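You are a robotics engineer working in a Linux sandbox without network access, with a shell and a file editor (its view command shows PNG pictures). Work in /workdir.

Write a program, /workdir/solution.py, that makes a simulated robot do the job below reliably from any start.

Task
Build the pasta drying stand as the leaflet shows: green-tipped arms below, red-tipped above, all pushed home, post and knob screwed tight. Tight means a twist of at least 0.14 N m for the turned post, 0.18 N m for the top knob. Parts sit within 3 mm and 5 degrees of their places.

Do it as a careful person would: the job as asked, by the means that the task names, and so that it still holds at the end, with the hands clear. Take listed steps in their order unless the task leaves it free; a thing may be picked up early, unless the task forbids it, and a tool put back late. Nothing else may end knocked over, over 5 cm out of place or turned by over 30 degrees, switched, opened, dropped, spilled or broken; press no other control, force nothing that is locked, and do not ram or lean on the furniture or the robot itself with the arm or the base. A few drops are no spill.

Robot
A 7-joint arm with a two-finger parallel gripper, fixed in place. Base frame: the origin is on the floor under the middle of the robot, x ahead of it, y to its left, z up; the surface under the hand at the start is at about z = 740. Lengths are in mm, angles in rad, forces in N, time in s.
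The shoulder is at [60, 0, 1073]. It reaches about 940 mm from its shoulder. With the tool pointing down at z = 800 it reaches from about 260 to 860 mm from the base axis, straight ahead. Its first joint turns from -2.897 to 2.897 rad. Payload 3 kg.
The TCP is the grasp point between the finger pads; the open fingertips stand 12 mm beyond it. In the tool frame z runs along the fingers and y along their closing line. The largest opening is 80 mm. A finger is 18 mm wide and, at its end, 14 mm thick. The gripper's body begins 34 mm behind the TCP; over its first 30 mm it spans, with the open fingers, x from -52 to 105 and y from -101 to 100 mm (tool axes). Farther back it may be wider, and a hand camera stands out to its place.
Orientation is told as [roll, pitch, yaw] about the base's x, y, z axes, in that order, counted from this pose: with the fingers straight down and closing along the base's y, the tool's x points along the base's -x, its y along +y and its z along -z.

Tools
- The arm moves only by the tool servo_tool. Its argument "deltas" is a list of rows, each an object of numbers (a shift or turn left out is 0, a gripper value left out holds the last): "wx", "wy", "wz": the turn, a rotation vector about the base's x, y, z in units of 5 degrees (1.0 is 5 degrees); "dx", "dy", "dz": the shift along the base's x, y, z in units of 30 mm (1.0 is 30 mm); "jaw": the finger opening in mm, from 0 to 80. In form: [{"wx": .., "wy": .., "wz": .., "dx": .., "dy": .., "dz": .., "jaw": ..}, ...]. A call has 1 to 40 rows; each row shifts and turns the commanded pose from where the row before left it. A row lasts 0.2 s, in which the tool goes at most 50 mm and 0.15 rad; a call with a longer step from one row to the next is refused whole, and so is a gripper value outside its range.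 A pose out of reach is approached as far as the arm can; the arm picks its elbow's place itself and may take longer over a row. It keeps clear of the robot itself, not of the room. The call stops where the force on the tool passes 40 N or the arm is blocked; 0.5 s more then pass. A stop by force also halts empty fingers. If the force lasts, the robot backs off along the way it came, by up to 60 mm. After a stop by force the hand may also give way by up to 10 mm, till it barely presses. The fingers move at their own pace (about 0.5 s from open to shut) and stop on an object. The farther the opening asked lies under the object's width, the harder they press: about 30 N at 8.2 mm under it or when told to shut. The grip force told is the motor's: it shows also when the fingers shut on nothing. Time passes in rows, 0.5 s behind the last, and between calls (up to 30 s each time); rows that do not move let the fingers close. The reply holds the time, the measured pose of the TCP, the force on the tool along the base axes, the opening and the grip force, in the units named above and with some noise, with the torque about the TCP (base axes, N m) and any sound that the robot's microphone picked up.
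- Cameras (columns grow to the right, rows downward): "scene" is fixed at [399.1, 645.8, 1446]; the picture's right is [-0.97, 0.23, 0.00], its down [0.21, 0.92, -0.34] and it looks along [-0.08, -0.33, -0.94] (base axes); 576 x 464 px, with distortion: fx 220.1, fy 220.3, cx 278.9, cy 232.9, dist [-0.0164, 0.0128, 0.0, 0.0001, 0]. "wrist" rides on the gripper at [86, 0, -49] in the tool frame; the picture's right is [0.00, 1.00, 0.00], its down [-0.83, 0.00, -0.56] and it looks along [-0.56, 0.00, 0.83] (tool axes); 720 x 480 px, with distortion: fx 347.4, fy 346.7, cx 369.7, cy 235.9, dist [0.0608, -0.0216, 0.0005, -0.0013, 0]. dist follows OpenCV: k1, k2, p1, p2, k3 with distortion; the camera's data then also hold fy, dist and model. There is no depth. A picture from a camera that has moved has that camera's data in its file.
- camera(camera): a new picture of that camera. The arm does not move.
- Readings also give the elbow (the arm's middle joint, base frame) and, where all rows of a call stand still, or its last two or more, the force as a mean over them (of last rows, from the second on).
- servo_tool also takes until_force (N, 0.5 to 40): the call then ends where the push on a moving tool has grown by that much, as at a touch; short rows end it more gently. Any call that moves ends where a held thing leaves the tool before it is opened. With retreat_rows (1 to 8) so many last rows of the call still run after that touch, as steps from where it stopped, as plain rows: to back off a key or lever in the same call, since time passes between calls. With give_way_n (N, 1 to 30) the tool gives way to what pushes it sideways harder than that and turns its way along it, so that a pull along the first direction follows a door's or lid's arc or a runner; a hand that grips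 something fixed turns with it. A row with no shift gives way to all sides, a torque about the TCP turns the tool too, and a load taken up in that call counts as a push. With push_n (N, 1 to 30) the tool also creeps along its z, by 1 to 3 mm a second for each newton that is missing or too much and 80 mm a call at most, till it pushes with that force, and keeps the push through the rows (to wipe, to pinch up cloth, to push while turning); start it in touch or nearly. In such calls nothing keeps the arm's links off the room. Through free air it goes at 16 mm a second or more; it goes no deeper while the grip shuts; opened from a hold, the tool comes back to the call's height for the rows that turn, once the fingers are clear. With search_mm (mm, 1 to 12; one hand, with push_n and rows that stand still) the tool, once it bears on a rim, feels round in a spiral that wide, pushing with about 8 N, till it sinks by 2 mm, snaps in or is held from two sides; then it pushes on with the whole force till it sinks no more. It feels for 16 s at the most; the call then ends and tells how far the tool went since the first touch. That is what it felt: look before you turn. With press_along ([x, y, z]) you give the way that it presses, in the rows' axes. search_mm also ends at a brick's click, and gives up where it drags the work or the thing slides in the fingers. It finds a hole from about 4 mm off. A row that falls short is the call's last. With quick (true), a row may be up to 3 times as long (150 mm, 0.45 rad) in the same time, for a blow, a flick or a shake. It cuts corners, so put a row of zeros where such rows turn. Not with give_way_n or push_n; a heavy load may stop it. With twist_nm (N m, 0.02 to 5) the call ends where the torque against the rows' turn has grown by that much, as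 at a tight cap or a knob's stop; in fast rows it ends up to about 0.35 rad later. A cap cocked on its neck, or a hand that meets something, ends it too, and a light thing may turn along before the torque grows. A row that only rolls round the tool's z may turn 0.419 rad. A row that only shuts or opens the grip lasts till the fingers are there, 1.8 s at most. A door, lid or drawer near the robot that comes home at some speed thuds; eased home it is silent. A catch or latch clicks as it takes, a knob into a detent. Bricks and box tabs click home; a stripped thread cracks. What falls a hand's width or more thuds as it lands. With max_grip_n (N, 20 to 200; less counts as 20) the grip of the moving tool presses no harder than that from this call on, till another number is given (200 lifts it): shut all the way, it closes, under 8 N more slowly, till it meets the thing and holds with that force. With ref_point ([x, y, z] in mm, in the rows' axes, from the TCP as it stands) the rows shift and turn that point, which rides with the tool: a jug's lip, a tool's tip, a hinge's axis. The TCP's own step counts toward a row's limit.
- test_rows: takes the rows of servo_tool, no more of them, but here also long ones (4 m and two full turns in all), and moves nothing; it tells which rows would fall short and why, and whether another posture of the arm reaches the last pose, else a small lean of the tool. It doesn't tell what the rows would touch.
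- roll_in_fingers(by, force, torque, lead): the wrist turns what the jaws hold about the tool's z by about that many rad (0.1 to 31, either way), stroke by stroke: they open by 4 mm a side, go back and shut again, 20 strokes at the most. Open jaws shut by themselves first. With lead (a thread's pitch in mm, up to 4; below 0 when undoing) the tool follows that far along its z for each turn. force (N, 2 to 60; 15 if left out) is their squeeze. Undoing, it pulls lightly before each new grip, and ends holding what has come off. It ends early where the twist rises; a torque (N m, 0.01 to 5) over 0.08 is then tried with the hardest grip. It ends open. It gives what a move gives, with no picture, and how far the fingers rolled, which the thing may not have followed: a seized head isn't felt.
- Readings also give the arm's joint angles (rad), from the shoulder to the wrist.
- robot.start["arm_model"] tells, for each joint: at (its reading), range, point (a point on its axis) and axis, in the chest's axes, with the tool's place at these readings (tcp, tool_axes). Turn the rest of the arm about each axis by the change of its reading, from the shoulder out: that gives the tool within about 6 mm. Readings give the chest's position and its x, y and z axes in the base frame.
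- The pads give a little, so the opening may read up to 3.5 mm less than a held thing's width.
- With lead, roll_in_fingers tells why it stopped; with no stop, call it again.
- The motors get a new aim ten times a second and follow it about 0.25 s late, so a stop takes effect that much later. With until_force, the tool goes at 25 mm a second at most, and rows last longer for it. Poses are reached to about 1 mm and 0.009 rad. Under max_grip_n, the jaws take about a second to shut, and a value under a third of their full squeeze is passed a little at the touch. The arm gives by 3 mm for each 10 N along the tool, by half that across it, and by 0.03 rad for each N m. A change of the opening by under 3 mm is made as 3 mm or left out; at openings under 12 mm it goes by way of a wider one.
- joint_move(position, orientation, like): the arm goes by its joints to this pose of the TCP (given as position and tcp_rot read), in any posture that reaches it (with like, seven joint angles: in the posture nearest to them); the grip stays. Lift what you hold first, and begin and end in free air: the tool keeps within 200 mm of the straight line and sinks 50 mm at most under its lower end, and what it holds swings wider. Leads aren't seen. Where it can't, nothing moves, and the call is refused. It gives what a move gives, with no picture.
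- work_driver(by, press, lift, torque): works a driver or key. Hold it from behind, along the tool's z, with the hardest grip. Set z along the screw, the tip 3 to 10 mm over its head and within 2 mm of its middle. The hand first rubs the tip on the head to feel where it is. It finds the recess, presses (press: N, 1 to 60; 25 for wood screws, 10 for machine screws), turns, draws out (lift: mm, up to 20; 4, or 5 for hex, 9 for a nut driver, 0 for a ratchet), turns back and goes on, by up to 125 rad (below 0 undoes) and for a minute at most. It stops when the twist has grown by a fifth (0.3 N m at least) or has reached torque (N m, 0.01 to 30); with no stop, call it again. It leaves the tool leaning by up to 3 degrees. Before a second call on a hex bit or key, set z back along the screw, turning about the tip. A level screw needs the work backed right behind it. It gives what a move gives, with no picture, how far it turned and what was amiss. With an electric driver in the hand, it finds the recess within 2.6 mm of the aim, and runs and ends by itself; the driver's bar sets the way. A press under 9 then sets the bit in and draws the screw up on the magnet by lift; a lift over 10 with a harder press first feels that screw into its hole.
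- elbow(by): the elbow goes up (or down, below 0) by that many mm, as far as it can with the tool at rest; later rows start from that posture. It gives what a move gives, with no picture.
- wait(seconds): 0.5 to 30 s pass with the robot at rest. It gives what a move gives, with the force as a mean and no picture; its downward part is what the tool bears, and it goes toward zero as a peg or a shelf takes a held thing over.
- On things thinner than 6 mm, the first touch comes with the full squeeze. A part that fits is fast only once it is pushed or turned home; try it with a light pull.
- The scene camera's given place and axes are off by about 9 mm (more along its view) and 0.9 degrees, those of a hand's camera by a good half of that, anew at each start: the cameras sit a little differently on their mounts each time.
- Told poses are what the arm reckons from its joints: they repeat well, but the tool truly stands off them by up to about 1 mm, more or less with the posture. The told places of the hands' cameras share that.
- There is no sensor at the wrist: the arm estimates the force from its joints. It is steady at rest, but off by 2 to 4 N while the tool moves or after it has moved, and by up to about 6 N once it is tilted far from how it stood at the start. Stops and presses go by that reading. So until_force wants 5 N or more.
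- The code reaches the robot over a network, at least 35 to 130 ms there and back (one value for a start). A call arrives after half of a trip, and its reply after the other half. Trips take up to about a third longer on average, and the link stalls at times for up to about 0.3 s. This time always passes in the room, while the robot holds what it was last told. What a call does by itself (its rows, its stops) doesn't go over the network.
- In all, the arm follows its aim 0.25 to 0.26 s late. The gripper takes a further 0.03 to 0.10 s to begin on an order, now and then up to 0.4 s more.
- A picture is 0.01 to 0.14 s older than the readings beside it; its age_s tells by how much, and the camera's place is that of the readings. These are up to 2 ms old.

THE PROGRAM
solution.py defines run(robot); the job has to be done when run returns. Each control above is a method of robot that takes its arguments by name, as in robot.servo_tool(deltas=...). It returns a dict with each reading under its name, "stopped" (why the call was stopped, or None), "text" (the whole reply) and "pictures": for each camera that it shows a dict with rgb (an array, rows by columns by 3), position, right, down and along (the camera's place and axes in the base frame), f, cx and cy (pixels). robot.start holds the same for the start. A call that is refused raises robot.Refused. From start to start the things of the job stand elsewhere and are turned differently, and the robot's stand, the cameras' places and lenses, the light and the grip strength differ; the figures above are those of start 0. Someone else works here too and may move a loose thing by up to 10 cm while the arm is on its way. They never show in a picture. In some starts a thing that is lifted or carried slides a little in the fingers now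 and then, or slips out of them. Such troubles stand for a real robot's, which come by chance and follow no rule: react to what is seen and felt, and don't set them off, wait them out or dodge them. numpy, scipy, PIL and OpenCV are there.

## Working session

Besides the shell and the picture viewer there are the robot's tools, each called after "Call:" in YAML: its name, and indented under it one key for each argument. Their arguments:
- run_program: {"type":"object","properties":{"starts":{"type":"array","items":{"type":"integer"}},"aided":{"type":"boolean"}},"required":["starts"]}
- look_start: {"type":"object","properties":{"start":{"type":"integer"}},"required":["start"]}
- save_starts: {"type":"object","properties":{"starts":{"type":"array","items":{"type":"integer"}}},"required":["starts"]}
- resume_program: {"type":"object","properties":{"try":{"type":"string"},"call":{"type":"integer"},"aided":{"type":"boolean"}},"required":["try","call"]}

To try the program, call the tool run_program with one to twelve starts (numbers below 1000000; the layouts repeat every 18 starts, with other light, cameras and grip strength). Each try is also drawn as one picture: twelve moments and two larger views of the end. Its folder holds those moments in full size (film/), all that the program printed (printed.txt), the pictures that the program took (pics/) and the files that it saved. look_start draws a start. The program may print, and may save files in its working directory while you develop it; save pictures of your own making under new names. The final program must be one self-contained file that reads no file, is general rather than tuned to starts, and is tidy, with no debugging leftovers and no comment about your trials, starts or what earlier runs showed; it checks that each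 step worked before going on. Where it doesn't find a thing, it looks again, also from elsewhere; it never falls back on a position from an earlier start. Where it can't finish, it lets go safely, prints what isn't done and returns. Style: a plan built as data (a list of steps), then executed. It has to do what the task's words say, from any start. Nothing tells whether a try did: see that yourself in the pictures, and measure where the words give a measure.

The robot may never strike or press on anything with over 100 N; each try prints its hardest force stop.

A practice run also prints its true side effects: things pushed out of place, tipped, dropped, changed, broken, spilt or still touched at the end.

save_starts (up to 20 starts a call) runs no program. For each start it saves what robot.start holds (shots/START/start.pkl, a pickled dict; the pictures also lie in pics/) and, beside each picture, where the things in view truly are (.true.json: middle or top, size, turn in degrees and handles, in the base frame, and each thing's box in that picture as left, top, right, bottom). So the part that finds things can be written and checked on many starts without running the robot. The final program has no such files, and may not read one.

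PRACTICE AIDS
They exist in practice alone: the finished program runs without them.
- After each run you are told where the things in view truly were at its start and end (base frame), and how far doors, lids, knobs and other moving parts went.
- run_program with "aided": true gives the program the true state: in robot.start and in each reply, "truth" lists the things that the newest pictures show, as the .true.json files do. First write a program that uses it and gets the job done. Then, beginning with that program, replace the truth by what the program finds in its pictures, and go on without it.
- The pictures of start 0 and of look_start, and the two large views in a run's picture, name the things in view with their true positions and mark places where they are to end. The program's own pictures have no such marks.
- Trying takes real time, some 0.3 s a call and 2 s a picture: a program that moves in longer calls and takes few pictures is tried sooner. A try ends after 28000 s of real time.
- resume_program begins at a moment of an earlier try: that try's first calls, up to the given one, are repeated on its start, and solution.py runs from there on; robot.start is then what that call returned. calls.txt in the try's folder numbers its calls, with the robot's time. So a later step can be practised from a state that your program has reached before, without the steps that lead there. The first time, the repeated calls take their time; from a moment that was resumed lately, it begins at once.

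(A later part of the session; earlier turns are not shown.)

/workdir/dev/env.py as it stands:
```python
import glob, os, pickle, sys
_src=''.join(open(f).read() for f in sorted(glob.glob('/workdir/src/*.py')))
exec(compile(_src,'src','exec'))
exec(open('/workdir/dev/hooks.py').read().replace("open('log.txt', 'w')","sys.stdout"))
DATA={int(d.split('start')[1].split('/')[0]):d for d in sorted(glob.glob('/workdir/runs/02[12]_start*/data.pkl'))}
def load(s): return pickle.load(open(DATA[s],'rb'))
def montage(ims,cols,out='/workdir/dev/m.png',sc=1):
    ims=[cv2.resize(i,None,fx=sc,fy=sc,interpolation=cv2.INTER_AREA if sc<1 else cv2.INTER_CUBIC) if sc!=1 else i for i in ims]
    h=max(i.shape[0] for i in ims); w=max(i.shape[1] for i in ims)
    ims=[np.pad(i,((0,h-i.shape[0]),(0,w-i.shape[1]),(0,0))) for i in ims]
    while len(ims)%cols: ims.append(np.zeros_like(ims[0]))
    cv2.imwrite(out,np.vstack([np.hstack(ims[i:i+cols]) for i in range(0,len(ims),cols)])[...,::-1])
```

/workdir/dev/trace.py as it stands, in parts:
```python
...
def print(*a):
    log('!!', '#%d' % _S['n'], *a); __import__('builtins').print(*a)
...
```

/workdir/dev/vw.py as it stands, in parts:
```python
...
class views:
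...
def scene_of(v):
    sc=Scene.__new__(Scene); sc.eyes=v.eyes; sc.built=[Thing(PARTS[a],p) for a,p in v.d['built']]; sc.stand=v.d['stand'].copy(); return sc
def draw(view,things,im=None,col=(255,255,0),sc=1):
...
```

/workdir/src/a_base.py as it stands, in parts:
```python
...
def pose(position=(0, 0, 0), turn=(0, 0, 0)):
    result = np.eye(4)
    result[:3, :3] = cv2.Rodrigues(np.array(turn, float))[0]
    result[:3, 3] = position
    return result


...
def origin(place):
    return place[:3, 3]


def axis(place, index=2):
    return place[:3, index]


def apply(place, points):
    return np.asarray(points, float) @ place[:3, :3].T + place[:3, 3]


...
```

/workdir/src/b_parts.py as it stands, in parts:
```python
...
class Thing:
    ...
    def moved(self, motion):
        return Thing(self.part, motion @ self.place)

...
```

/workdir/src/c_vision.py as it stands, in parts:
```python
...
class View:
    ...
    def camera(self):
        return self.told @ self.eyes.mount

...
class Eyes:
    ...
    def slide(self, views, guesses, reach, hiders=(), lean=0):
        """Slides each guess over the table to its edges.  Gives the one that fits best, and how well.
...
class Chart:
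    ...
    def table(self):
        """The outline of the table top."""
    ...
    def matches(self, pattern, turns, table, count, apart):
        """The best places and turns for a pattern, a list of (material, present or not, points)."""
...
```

View /workdir/dev/m.png

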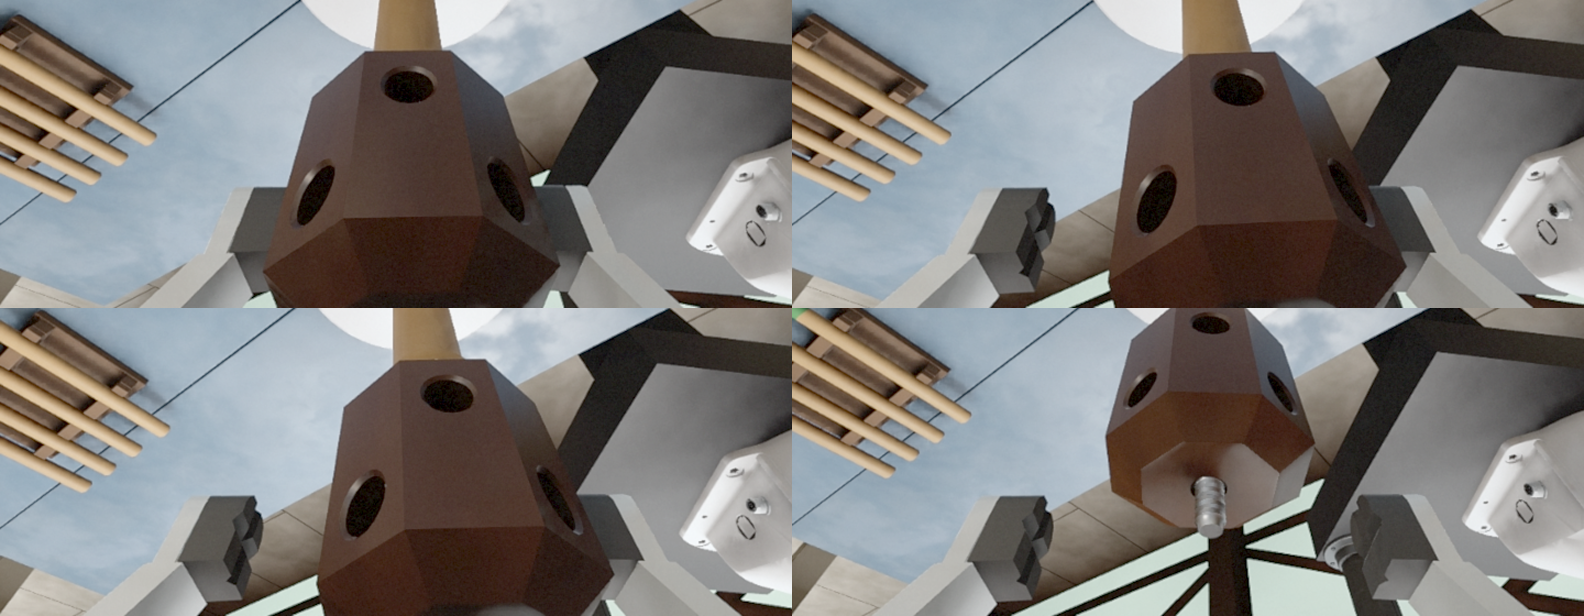

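```bash
cd /workdir && cat > solution.py <<'E'
import numpy as np
def run(robot):
    def show(tag, r):
        p = robot.camera(camera='wrist')
        print(tag, r['position'], 'F', r['wrist_force'], 'gap', r['finger_gap'], r['stopped'], [(t['centre'], t['tilt']) for t in p['truth'] if t['name'][-4:] in (' hub',)])
    show('open64', robot.servo_tool(deltas=[dict(jaw=64)]))
    show('down3', robot.servo_tool(deltas=[dict(dz=-3 / 30)]))
    show('open', robot.servo_tool(deltas=[dict(jaw=80)]))
    show('up', robot.servo_tool(deltas=[dict(dz=10 / 30)]))
E
cat > dev/x.py <<'E'
exec(open('/workdir/dev/vw.py').read())
import types
ims=[]
for run in ('028_start5','028_start11'):
    V=views(run); vs=[V[n] for n in list(V)[:3 if '5' in run[4:] else 4]]
    for v in vs: v.eyes=vs[0].eyes
    sc=scene_of(vs[0]); sc.hand=types.SimpleNamespace(kinematics=types.SimpleNamespace(shoulder=np.array([60,0,1073.])))
    chart=sc.chart(vs); sc.table=chart.table()
    T={t['name']:t for v in vs for t in v.d['truth']}; print([(t['centre'],t['yaw']) for n,t in T.items() if 'leaf' in n or 'foot' in n])
    for part in (LEAFLET,FOOT):
        pattern,turns,lies=LOOKS[part]
        for place,turn,score in chart.matches(pattern,turns,sc.table,4,20):
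            th,q=sc.eyes.slide(vs,[Thing(part,pose([*place,TABLE_Z],Z*turn)@lies[0])],25); print(run,part.name,place,round(turn/DEG),'score %.2f q %.2f'%(score,q),origin(th.place))
    m=(np.dstack([chart.maps['wood'],chart.maps['white'],chart.maps['table']])*255).astype(np.uint8)
    cv2.polylines(m,[((sc.table-chart.corner)/2.5).astype(np.int32)],True,(255,255,255))
    ims+=[m[400:880,280:800],vs[0].rgb.astype(np.uint8)]
montage(ims,2,sc=0.9)
V=views('028_start8'); v=V[140]
for p in ((360,330),(290,330),(250,290),(470,330),(500,300),(400,250),(360,275)): print(p,v.rgb[p[1]-4:p[1]+4,p[0]-4:p[0]+4].mean((0,1)),v.rgb[p[1]-4:p[1]+4,p[0]-4:p[0]+4].std((0,1)))
E
timeout 200 python3 dev/x.py
```

```text
[([238.0, 551.0, 758.0], 163.0)]
028_start5 leaflet [ 75. 470.] 244 score 0.43 q 0.03 [ 86.7  492.02 740.  ]
028_start5 leaflet [405. 135.] 208 score 0.42 q 0.04 [416.7 146.  740. ]
028_start5 leaflet [205. 400.] 256 score 0.41 q 0.04 [227.49 405.65 740.  ]
028_start5 leaflet [ 65.  447.5] 240 score 0.40 q 0.04 [ 53.85 433.75 740.  ]
028_start5 foot [235. 555.] 0 score 0.69 q 0.68 [240.65 549.15 740.  ]
028_start5 foot [245.  537.5] 0 score 0.59 q 0.68 [240.65 549.15 740.  ]
028_start5 foot [417.5 130. ] 0 score 0.52 q 0.06 [446.15 125.26 740.  ]
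028_start5 foot [405. 100.] 0 score 0.50 q 0.02 [422.76 120.94 740.  ]
[([264.0, 479.0, 758.0], -133.0)]
028_start11 leaflet [375. 165.] 228 score 0.41 q 0.03 [402.69 150.55 740.  ]
028_start11 leaflet [380. 185.] 236 score 0.38 q 0.03 [380.34 210.08 740.  ]
028_start11 leaflet [275.  272.5] 224 score 0.36 q 0.07 [266.85 302.59 740.  ]
028_start11 leaflet [215. 435.] 16 score 0.36 q 0.05 [205.05 398.51 740.  ]
028_start11 foot [265. 465.] 0 score 0.90 q 0.45 [267.38 469.01 740.  ]
028_start11 foot [267.5 485. ] 0 score 0.70 q 0.45 [267.37 469.01 740.  ]
028_start11 foot [247.5 475. ] 0 score 0.63 q 0.45 [267.37 469.01 740.  ]
028_start11 foot [285. 470.] 0 score 0.62 q 0.45 [267.38 469.01 740.  ]
(360, 330) [30.28 23.94 19.41] [1.12 1.17 0.93]
(290, 330) [29.75 27.94 21.64] [2.37 2.14 1.92]
(250, 290) [81.55 80.17 68.42] [1.4  1.53 1.68]
(470, 330) [13.98  7.89  6.36] [0.89 0.85 0.91]
(500, 300) [9.08 8.08 6.58] [1.25 1.14 1.1 ]
(400, 250) [75.03 72.66 64.39] [21.66 21.46 19.33]
(360, 275) [24.98 18.92 15.95] [2.49 0.96 1.36]
```

Call:
resume_program:
  try: "028_start4"
  call: 144
  aided: true

```text
start 4: the program ran to its end; ended at 312 s after 8 calls; force stops 0; side effects: pasta hub is still touched; picture: runs/030_start4/film.png
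truly, at the start (base frame, mm): marble foot middle [241.0, 442.0, 758.0], turned -18.0 degrees; arm hub middle [458.0, 430.0, 768.0], turned -33.0 degrees; long green-tipped arm middle [15.0, 783.0, 764.0], turned -45.0 degrees; long green-tipped arm middle [45.0, 754.0, 764.0], turned -45.0 degrees; long green-tipped arm middle [75.0, 724.0, 764.0], turned -45.0 degrees; long green-tipped arm middle [105.0, 694.0, 764.0], turned -45.0 degrees; short red-tipped arm middle [482.0, 317.0, 764.0], turned -45.0 degrees; short red-tipped arm middle [512.0, 287.0, 764.0], turned -45.0 degrees; short red-tipped arm middle [542.0, 257.0, 764.0], turned -45.0 degrees; short red-tipped arm middle [571.0, 228.0, 764.0], turned -45.0 degrees; turned post middle [173.0, 665.0, 758.0], turned -129.0 degrees; top knob middle [628.0, 351.0, 757.0], turned 162.0 degrees
truly, at the end (base frame, mm): marble foot middle [240.0, 441.0, 761.0], turned -16.0 degrees; arm hub middle [241.0, 433.0, 943.0], turned 8.0 degrees; long green-tipped arm middle [15.0, 783.0, 764.0], turned -45.0 degrees; long green-tipped arm middle [45.0, 754.0, 764.0], turned -45.0 degrees; long green-tipped arm middle [75.0, 724.0, 764.0], turned -45.0 degrees; long green-tipped arm middle [105.0, 694.0, 764.0], turned -45.0 degrees; short red-tipped arm middle [482.0, 317.0, 764.0], turned -45.0 degrees; short red-tipped arm middle [512.0, 287.0, 764.0], turned -45.0 degrees; short red-tipped arm middle [542.0, 257.0, 764.0], turned -45.0 degrees; short red-tipped arm middle [571.0, 228.0, 764.0], turned -45.0 degrees; turned post middle [241.0, 437.0, 872.0], turned 10.0 degrees; top knob middle [628.0, 351.0, 757.0], turned 162.0 degrees; leaflet middle [460.0, 731.0, 873.0], turned -48.0 degrees
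open64 [239.5, 443.1, 946.2] F [1.5, 2.3, -1.5] gap 62.6 None [([240.0, 441.0, 936.0], 1)]
down3 [239.5, 444.0, 945.8] F [0.3, 4.3, 4.9] gap 62.5 None [([240.0, 442.0, 935.0], 1)]
open [239.1, 446.3, 946.7] F [-0.4, 4.6, -1.2] gap 78.8 None [([241.0, 437.0, 937.0], 2)]
up [240.1, 442.8, 952.2] F [1.1, 4.4, -3.5] gap 79.0 None [([241.0, 433.0, 943.0], 2)]
```

View /workdir/dev/m.png

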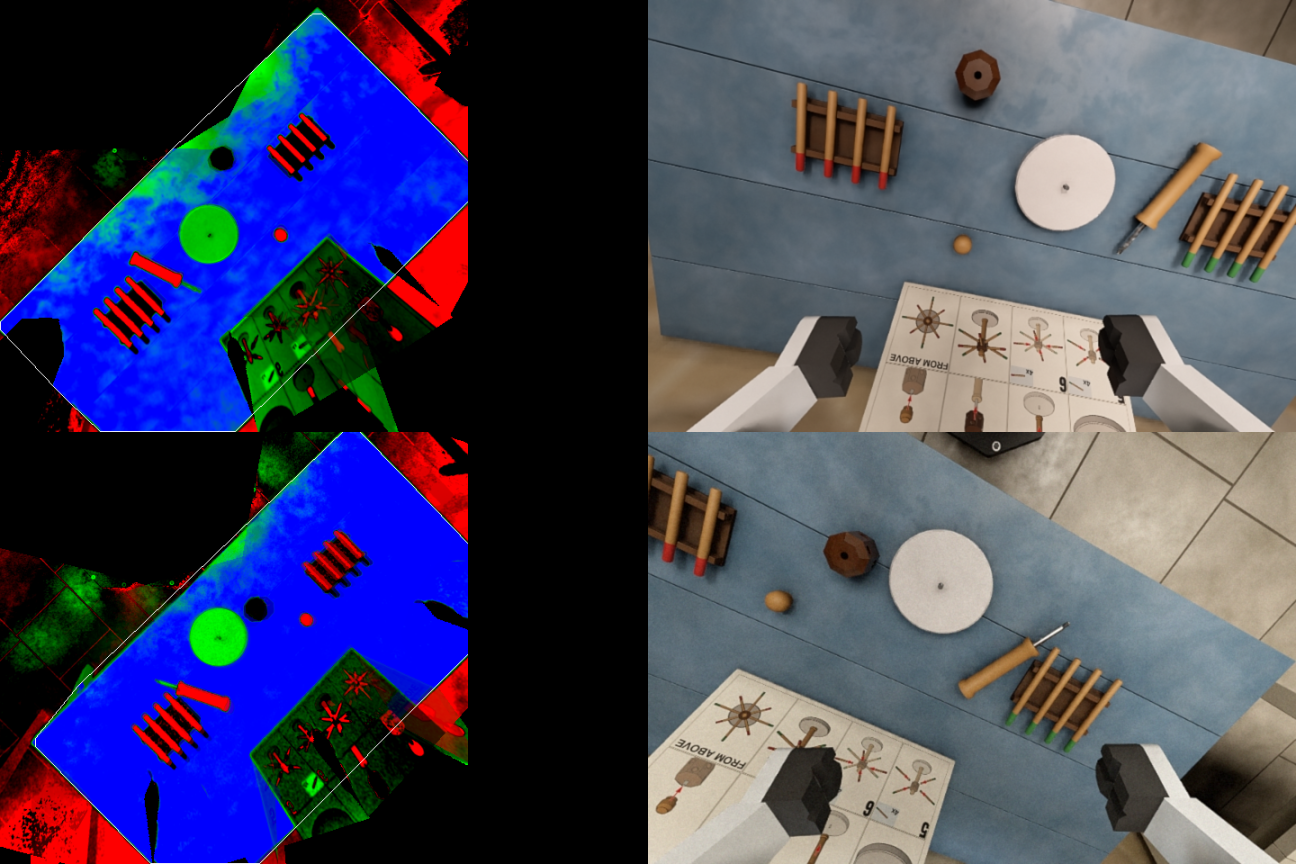

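```bash
cd /workdir && sed -n 120,133p runs/028_start4/calls.txt | tr '\n' ';'; cat > solution.py <<'E'
import numpy as np
def run(robot):
    def do(tag, *rows):
        r = robot.servo_tool(deltas=list(rows))
        p = robot.camera(camera='wrist')
        print(tag, r['position'], 'F', r['wrist_force'], 'gap', r['finger_gap'], r['stopped'], [(t['centre'], t['yaw'], t['tilt']) for t in p['truth'] if t['name'][-4:] in (' hub',)])
    do('open', dict(jaw=72))
    do('close', dict(jaw=0))
    do('open', dict(jaw=72))
    do('yaw+', dict(wz=1), dict(wz=1))
    do('yaw-', dict(wz=-1), dict(wz=-1))
    do('pitch', dict(wy=0.6), dict(wy=-0.6), dict(wy=-0.6), dict(wy=0.6))
    do('quick open', dict(jaw=80))
E
```

```text
120 278.1 s camera;121 279.2 s servo_tool;122 282.6 s servo_tool;123 283.4 s servo_tool;124 284.1 s servo_tool;125 284.9 s servo_tool;126 285.7 s servo_tool;127 286.5 s servo_tool;128 287.3 s servo_tool;129 288.7 s servo_tool;130 289.5 s servo_tool;131 290.5 s servo_tool;132 292.7 s servo_tool;133 294.2 s joint_move;
```

Call:
resume_program:
  try: "028_start4"
  call: 144
  aided: true

```text
start 4: the program ran to its end; ended at 317 s after 14 calls; force stops 0; side effects: none; picture: runs/031_start4/film.png
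truly, at the start (base frame, mm): marble foot middle [241.0, 442.0, 758.0], turned -18.0 degrees; arm hub middle [458.0, 430.0, 768.0], turned -33.0 degrees; long green-tipped arm middle [15.0, 783.0, 764.0], turned -45.0 degrees; long green-tipped arm middle [45.0, 754.0, 764.0], turned -45.0 degrees; long green-tipped arm middle [75.0, 724.0, 764.0], turned -45.0 degrees; long green-tipped arm middle [105.0, 694.0, 764.0], turned -45.0 degrees; short red-tipped arm middle [482.0, 317.0, 764.0], turned -45.0 degrees; short red-tipped arm middle [512.0, 287.0, 764.0], turned -45.0 degrees; short red-tipped arm middle [542.0, 257.0, 764.0], turned -45.0 degrees; short red-tipped arm middle [571.0, 228.0, 764.0], turned -45.0 degrees; turned post middle [173.0, 665.0, 758.0], turned -129.0 degrees; top knob middle [628.0, 351.0, 757.0], turned 162.0 degrees
truly, at the end (base frame, mm): marble foot middle [236.0, 437.0, 758.0], turned -12.0 degrees; arm hub middle [237.0, 438.0, 935.0], turned 8.0 degrees; long green-tipped arm middle [15.0, 783.0, 764.0], turned -45.0 degrees; long green-tipped arm middle [45.0, 754.0, 764.0], turned -45.0 degrees; long green-tipped arm middle [75.0, 724.0, 764.0], turned -45.0 degrees; long green-tipped arm middle [105.0, 694.0, 764.0], turned -45.0 degrees; short red-tipped arm middle [482.0, 317.0, 764.0], turned -45.0 degrees; short red-tipped arm middle [512.0, 287.0, 764.0], turned -45.0 degrees; short red-tipped arm middle [542.0, 257.0, 764.0], turned -45.0 degrees; short red-tipped arm middle [571.0, 228.0, 764.0], turned -45.0 degrees; turned post middle [236.0, 437.0, 869.0], turned 14.0 degrees; top knob middle [628.0, 351.0, 757.0], turned 162.0 degrees; leaflet middle [460.0, 731.0, 873.0], turned -48.0 degrees
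open [239.5, 443.5, 946.9] F [0.9, 2.6, 0.0] gap 70.6 None [([240.0, 438.0, 937.0], 8.0, 2)]
close [240.2, 442.1, 945.8] F [0.4, -1.3, -1.7] gap 57.8 None [([240.0, 442.0, 935.0], 8.0, 0)]
open [239.8, 443.4, 946.9] F [-1.9, 3.5, -2.0] gap 70.7 None [([240.0, 438.0, 937.0], 8.0, 2)]
yaw+ [239.5, 443.5, 946.9] F [-0.3, 4.3, -0.2] gap 70.6 None [([241.0, 438.0, 937.0], 18.0, 1)]
yaw- [240.2, 443.3, 947.0] F [1.8, 5.2, -1.0] gap 70.7 None [([241.0, 437.0, 937.0], 8.0, 1)]
pitch [240.3, 442.0, 945.5] F [0.6, -1.6, -1.4] gap 71.8 None [([237.0, 438.0, 935.0], 8.0, 0)]
quick open [240.5, 441.2, 945.6] F [1.3, 0.3, -1.8] gap 79.7 None [([237.0, 438.0, 935.0], 8.0, 0)]
```

```bash
cd /workdir && cat > solution.py <<'E'
import numpy as np
def run(robot):
    def hub():
        return [np.array(t['centre']) for t in robot.camera(camera='wrist')['truth'] if t['name'][-4:] == ' hub'][0]
    z = 0
    for dz in (0, 0, 0.5, 0.5, -1.5, -0.5, -0.5, -0.5, 6, 0.5, 0.5, 0.5, 0.5, 0.5):
        z += dz
        robot.servo_tool(deltas=[dict(dz=dz / 30)])
        c = robot.servo_tool(deltas=[dict(jaw=0)])
        robot.servo_tool(deltas=[dict(dz=10 / 30), {}, {}, dict(dz=-5 / 30), dict(dz=-5 / 30)])
        a = hub()
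        r = robot.servo_tool(deltas=[dict(jaw=80)])
        b = hub()
        print(z, c['position'][2], c['finger_gap'], 'moved', b - a, r['finger_gap'])
        if np.linalg.norm(b - a) > 4:
            robot.servo_tool(deltas=[dict(wy=0.6), dict(wy=-0.6), dict(wy=-0.6), dict(wy=0.6)])
E
```

```text
(no output)
```

Call:
resume_program:
  try: "028_start4"
  call: 128
  aided: true

```text
start 4: the program ran to its end; ended at 358 s after 84 calls; force stops 0; side effects: none; picture: runs/032_start4/film.png
truly, at the start (base frame, mm): marble foot middle [241.0, 442.0, 758.0], turned -18.0 degrees; arm hub middle [458.0, 430.0, 768.0], turned -33.0 degrees; long green-tipped arm middle [15.0, 783.0, 764.0], turned -45.0 degrees; long green-tipped arm middle [45.0, 754.0, 764.0], turned -45.0 degrees; long green-tipped arm middle [75.0, 724.0, 764.0], turned -45.0 degrees; long green-tipped arm middle [105.0, 694.0, 764.0], turned -45.0 degrees; short red-tipped arm middle [482.0, 317.0, 764.0], turned -45.0 degrees; short red-tipped arm middle [512.0, 287.0, 764.0], turned -45.0 degrees; short red-tipped arm middle [542.0, 257.0, 764.0], turned -45.0 degrees; short red-tipped arm middle [571.0, 228.0, 764.0], turned -45.0 degrees; turned post middle [173.0, 665.0, 758.0], turned -129.0 degrees; top knob middle [628.0, 351.0, 757.0], turned 162.0 degrees
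truly, at the end (base frame, mm): marble foot middle [240.0, 442.0, 758.0], turned -16.0 degrees; arm hub middle [460.0, 430.0, 768.0], turned -32.0 degrees; long green-tipped arm middle [15.0, 783.0, 764.0], turned -45.0 degrees; long green-tipped arm middle [45.0, 754.0, 764.0], turned -45.0 degrees; long green-tipped arm middle [75.0, 724.0, 764.0], turned -45.0 degrees; long green-tipped arm middle [105.0, 694.0, 764.0], turned -45.0 degrees; short red-tipped arm middle [482.0, 317.0, 764.0], turned -45.0 degrees; short red-tipped arm middle [512.0, 287.0, 764.0], turned -45.0 degrees; short red-tipped arm middle [542.0, 257.0, 764.0], turned -45.0 degrees; short red-tipped arm middle [571.0, 228.0, 764.0], turned -45.0 degrees; turned post middle [240.0, 442.0, 869.0], turned 10.0 degrees; top knob middle [628.0, 351.0, 757.0], turned 162.0 degrees; leaflet middle [460.0, 731.0, 873.0], turned -48.0 degrees
0 778.4 58.0 moved [0. 0. 0.] 79.9
0 778.4 58.0 moved [0. 0. 0.] 79.9
0.5 778.7 58.0 moved [0. 0. 0.] 79.9
1.0 779.6 58.0 moved [0. 0. 0.] 79.9
-0.5 777.8 58.0 moved [0. 1. 0.] 79.9
-1.0 777.0 58.0 moved [0. 0. 0.] 79.9
-1.5 777.1 58.0 moved [0. 0. 0.] 79.9
-2.0 776.0 58.0 moved [ 0.  0. -1.] 79.9
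4.0 782.6 58.0 moved [ 0.  0. -1.] 79.9
4.5 782.3 58.0 moved [ 0.  0. -1.] 79.9
5.0 783.1 58.0 moved [0. 0. 0.] 79.9
5.5 784.0 57.8 moved [0. 0. 0.] 79.7
6.0 784.1 57.8 moved [0. 0. 0.] 79.7
6.5 784.5 57.8 moved [ 1.  1. -1.] 79.7
```

```bash
cd /workdir
cat > dev/x.py <<'E'
exec(open('/workdir/dev/vw.py').read())
V=views('028_start0'); ims=[]
for n in (35,87,220):
    v=V[n]; h=v.held.moved(v.tool); t=[t for t in v.d['truth'] if h.part.name in t['name']][0]
    print(n,t['centre'],t['yaw'],t['tilt'],'true centre in tool',apply(inv(v.tool),t['centre']),'model',v.held.middle, 'tool x',axis(v.tool,0))
    if n==35: h=h.moved(pose(-Z*23))
    ims.append(draw(v,[h],sc=1)[:,110:630])
montage(ims,3)
E
timeout 100 python3 dev/x.py
```

```text
35 [305.0, 509.0, 895.0] -60.0 1 true centre in tool [-16.38  -0.03  -6.8 ] model [6.35 0.   0.1 ] tool x [-0. -0.  1.]
87 [298.0, 516.0, 919.0] 129.0 3 true centre in tool [-16.04   0.13  -8.08] model [-16.68  -0.02  -4.02] tool x [ 0.03 -0.03  1.  ]
220 [299.0, 513.0, 1036.0] -40.0 1 true centre in tool [-12.06  -0.16  -0.61] model [-9.95  0.   -0.25] tool x [-0.  0.  1.]
```

View /workdir/dev/m.png

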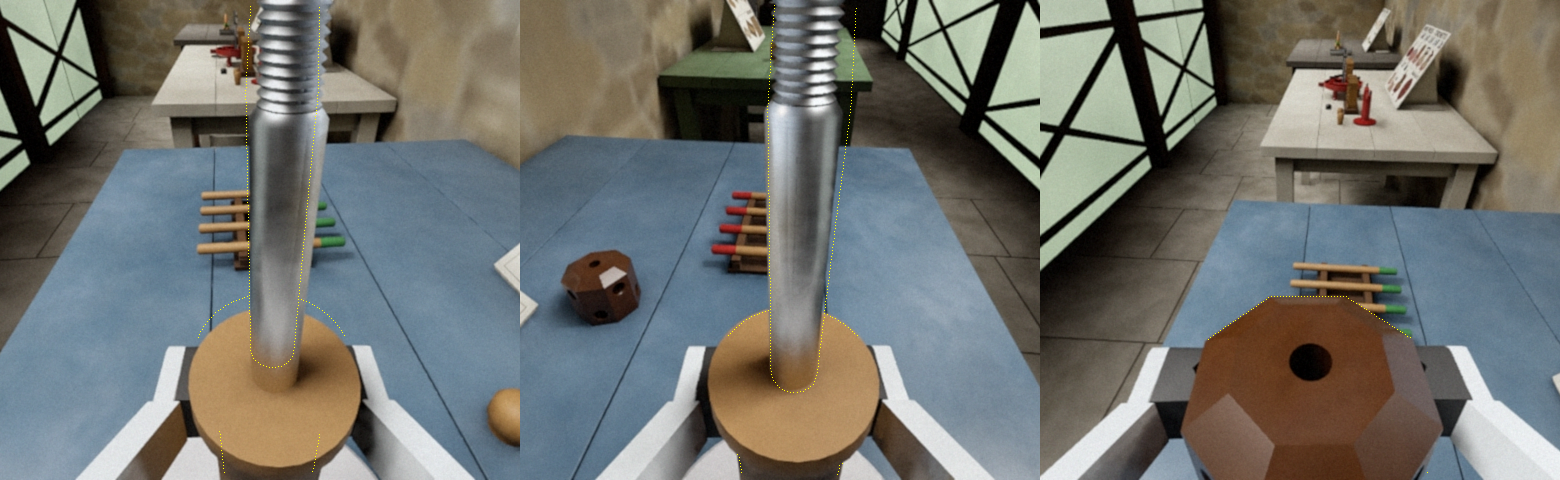

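```bash
cd /workdir && wc -l src/* && cat src/a_base.py src/b_parts.py
```

```text
   92 src/a_base.py
  115 src/b_parts.py
  327 src/c_vision.py
  287 src/d_motion.py
  228 src/e_scene.py
  424 src/f_job.py
 1473 total
"""Builds the pasta drying stand: post, hub, knob, four green-tipped and four red-tipped arms.

Lengths are in mm, angles in rad.  A pose is a 4 x 4 matrix, in the base frame unless said
otherwise.  A part's frame has its origin at its lower (or plain) end and its z along its axis.
"""
import itertools
import re
import warnings
from contextlib import contextmanager
from dataclasses import dataclass

import cv2
import numpy as np
from numpy.linalg import inv, norm
from scipy.spatial import ConvexHull
from scipy.spatial.transform import Rotation


class Setback(Exception):
    """A step did not work out, and may be tried again."""


# ---------------------------------------------------------------------------------- geometry

X, Y, Z = np.eye(3)
DEG = np.pi / 180


def unit(v):
    return np.asarray(v, float) / norm(v, axis=-1, keepdims=True)


def heading(angle):
    return np.array([np.cos(angle), np.sin(angle), 0.0])


def bearing(v):
    return np.arctan2(v[1], v[0])


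def wrap(angle, period=2 * np.pi):
    return (angle + period / 2) % period - period / 2


def pose(position=(0, 0, 0), turn=(0, 0, 0)):
    result = np.eye(4)
    result[:3, :3] = cv2.Rodrigues(np.array(turn, float))[0]
    result[:3, 3] = position
    return result


def frame(position, x, z):
    """The pose whose z axis is z and whose x axis is as near to x as that allows."""
    z = unit(z)
    y = unit(np.cross(z, x))
    result = pose(position)
    result[:3, :3] = np.column_stack([np.cross(y, z), y, z])
    return result


def origin(place):
    return place[:3, 3]


def axis(place, index=2):
    return place[:3, index]


def apply(place, points):
    return np.asarray(points, float) @ place[:3, :3].T + place[:3, 3]


def about(point, turn):
    """The motion that turns things about a point."""
    return pose(point) @ pose(turn=turn) @ pose(-np.asarray(point, float))


def difference(start, end):
    """The shift and the turn that lead from one pose to another."""
    return origin(end) - origin(start), Rotation.from_matrix(end[:3, :3] @ start[:3, :3].T).as_rotvec()


def between(start, end, count):
    """So many poses in even steps from start (left out) to end."""
    shift, turn = difference(start, end)
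    return [pose(shift * s) @ about(origin(start), turn * s) @ start for s in np.arange(1, count + 1) / count]


def grid(*values):
    return np.array(list(itertools.product(*values)), float)


# ------------------------------------------------------------------------------------- parts

TABLE_Z = 740.0
FOOT_TOP, STUD_TOP = 22.0, 36.0                 # heights over the table
POST_WOOD, POST_LENGTH = 145.0, 213.0
HUB_HEIGHT, HUB_FLAT, HOLE_BOTTOM = 56.0, 29.0, 8.0
HOLE_HEIGHTS = 14.0, 38.0
RACK_HEIGHT = 24.0                              # of an arm's axis over the table
TIP_LENGTH = 29.5


class Piece:
    """A convex body of one material; without one, its outline is not looked for."""

    def __init__(self, material, points, is_round=False):
        self.material, self.points, self.is_round = material, points, is_round
        self.planes = np.unique(ConvexHull(points).equations.round(5), axis=0)
        self.low, self.high = points.min(axis=0), points.max(axis=0)

    def distance(self, points):
        """How far the points are from the box or cylinder round the piece."""
        offset, half = np.abs(points - (self.low + self.high) / 2), (self.high - self.low) / 2
        if self.is_round:
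            offset, half = np.stack([norm(offset[..., :2], axis=-1), offset[..., 2]], axis=-1), half[1:]
        outside = offset - half
        return norm(np.maximum(outside, 0), axis=-1) + np.minimum(outside.max(axis=-1), 0)

    def entry(self, eye, points):
        """Where the rays from the eye enter the piece: 1 is at their points, inf is a miss."""
        height = self.planes[:, :3] @ eye + self.planes[:, 3]
        slope = (points - eye) @ self.planes[:, :3].T
        reach = -height / np.where(np.abs(slope) < 1e-9, 1e-9, slope)
        near = np.where(slope <= -1e-9, reach, 0).max(axis=1)
        far = np.where(slope > -1e-9, reach, np.inf).min(axis=1)
        return np.where(near < far, near, np.inf)


def turned(material, profile, sides=36, phase=0.0):
    """A body round the z axis, from (radius, height) pairs."""
    angles = phase + np.arange(sides) * 2 * np.pi / sides
    return Piece(material, np.array([r * heading(a) + z * Z for r, z in profile for a in angles]), True)


@dataclass(eq=False)
class Part:
    name: str
    pieces: list
    width: float = 0.0      # where the fingers hold it

    @property
    def length(self):
        return max(piece.high[2] for piece in self.pieces)


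@dataclass(eq=False)
class Thing:
    part: Part
    place: np.ndarray

    def moved(self, motion):
        return Thing(self.part, motion @ self.place)

    @property
    def middle(self):
        return apply(self.place, Z * self.part.length / 2)

    @property
    def lying(self):
        return abs(axis(self.place)[2]) < 0.7

    def offset(self, place):
        """How far the thing's ends are from where they would be in another place."""
        ends = np.outer((0, self.part.length), Z)
        return norm(apply(place, ends) - apply(self.place, ends), axis=1).max()

    def distance(self, points):
        local = apply(inv(self.place), points)
        return np.min([piece.distance(local) for piece in self.part.pieces], axis=0)


def tipped_arm(colour, length):
    wood = turned("wood", [(3.9, 0), (5.9, 3), (5.9, length - TIP_LENGTH)])
    tip = turned(colour, [(5.9, length - TIP_LENGTH), (5.9, length - 3), (3.9, length)])
    return Part(f"{colour}-tipped arm", [wood, tip], 12)


CORNER = 1 / np.cos(np.pi / 8)
FOOT = Part("foot", [turned("bright", [(80, 18), (76, FOOT_TOP)], 96), turned(None, [(79, 0), (79, 17)], 24)])
POST = Part("post", [turned("wood", [(17.8, 0), (17.8, 8), (13.9, 13)]),
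                     turned("wood", [(13.9, 13), (13.9, POST_WOOD - 13)]),
                     turned("wood", [(13.9, POST_WOOD - 13), (17.8, POST_WOOD - 6), (17.8, POST_WOOD)]),
                     turned("steel", [(5, POST_WOOD), (5, POST_LENGTH - 12), (4, POST_LENGTH)])], 28)
HUB = Part("hub", [turned("dark", [(HUB_FLAT * CORNER, 0), (HUB_FLAT * CORNER, 48), (18 * CORNER, HUB_HEIGHT)],
                          8, np.pi / 8)], 58)
KNOB = Part("knob", [turned("wood", [(12, 0), (12, 5)]),
                     turned("wood", [(12, 5), (14.8, 8), (16, 11), (16, 22), (14.6, 26), (10, 32), (3, 34)])], 32)
GREEN, RED = tipped_arm("green", 170), tipped_arm("red", 130)
LEAFLET_LEAN = 28 * DEG
LEAFLET = Part("leaflet", [Piece("white", grid((0, 1), (-210, 210), (0, 297)))])
RACK = Part("rack", [Piece("dark", grid((-55, 55), (-85, 85), (0, 28)))])

# The places of the parts in the stand, whose frame is the foot's with x along a low hole.
HUB_BASE = FOOT_TOP + POST_WOOD
SEAT = {FOOT: pose(), POST: pose(Z * FOOT_TOP), HUB: pose(Z * HUB_BASE), KNOB: pose(Z * (HUB_BASE + HUB_HEIGHT))}
HOLES = {part: [frame(heading(a) * HOLE_BOTTOM + Z * (HUB_BASE + height), Z, heading(a))
                for a in first + np.arange(4) * np.pi / 2]
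         for part, height, first in zip((GREEN, RED), HOLE_HEIGHTS, (0, np.pi / 4))}


def fingers(gap):
    """The two fingers, in the tool's frame."""
    outline = [(x, y, z) for x in (-10, 10) for y, z in ((0, 13), (15, 13), (17, -8), (32, -36), (0, -36))]
    return Part("fingers", [Piece("finger", (outline + Y * gap / 2) * (1, side, 1)) for side in (-1, 1)])
```

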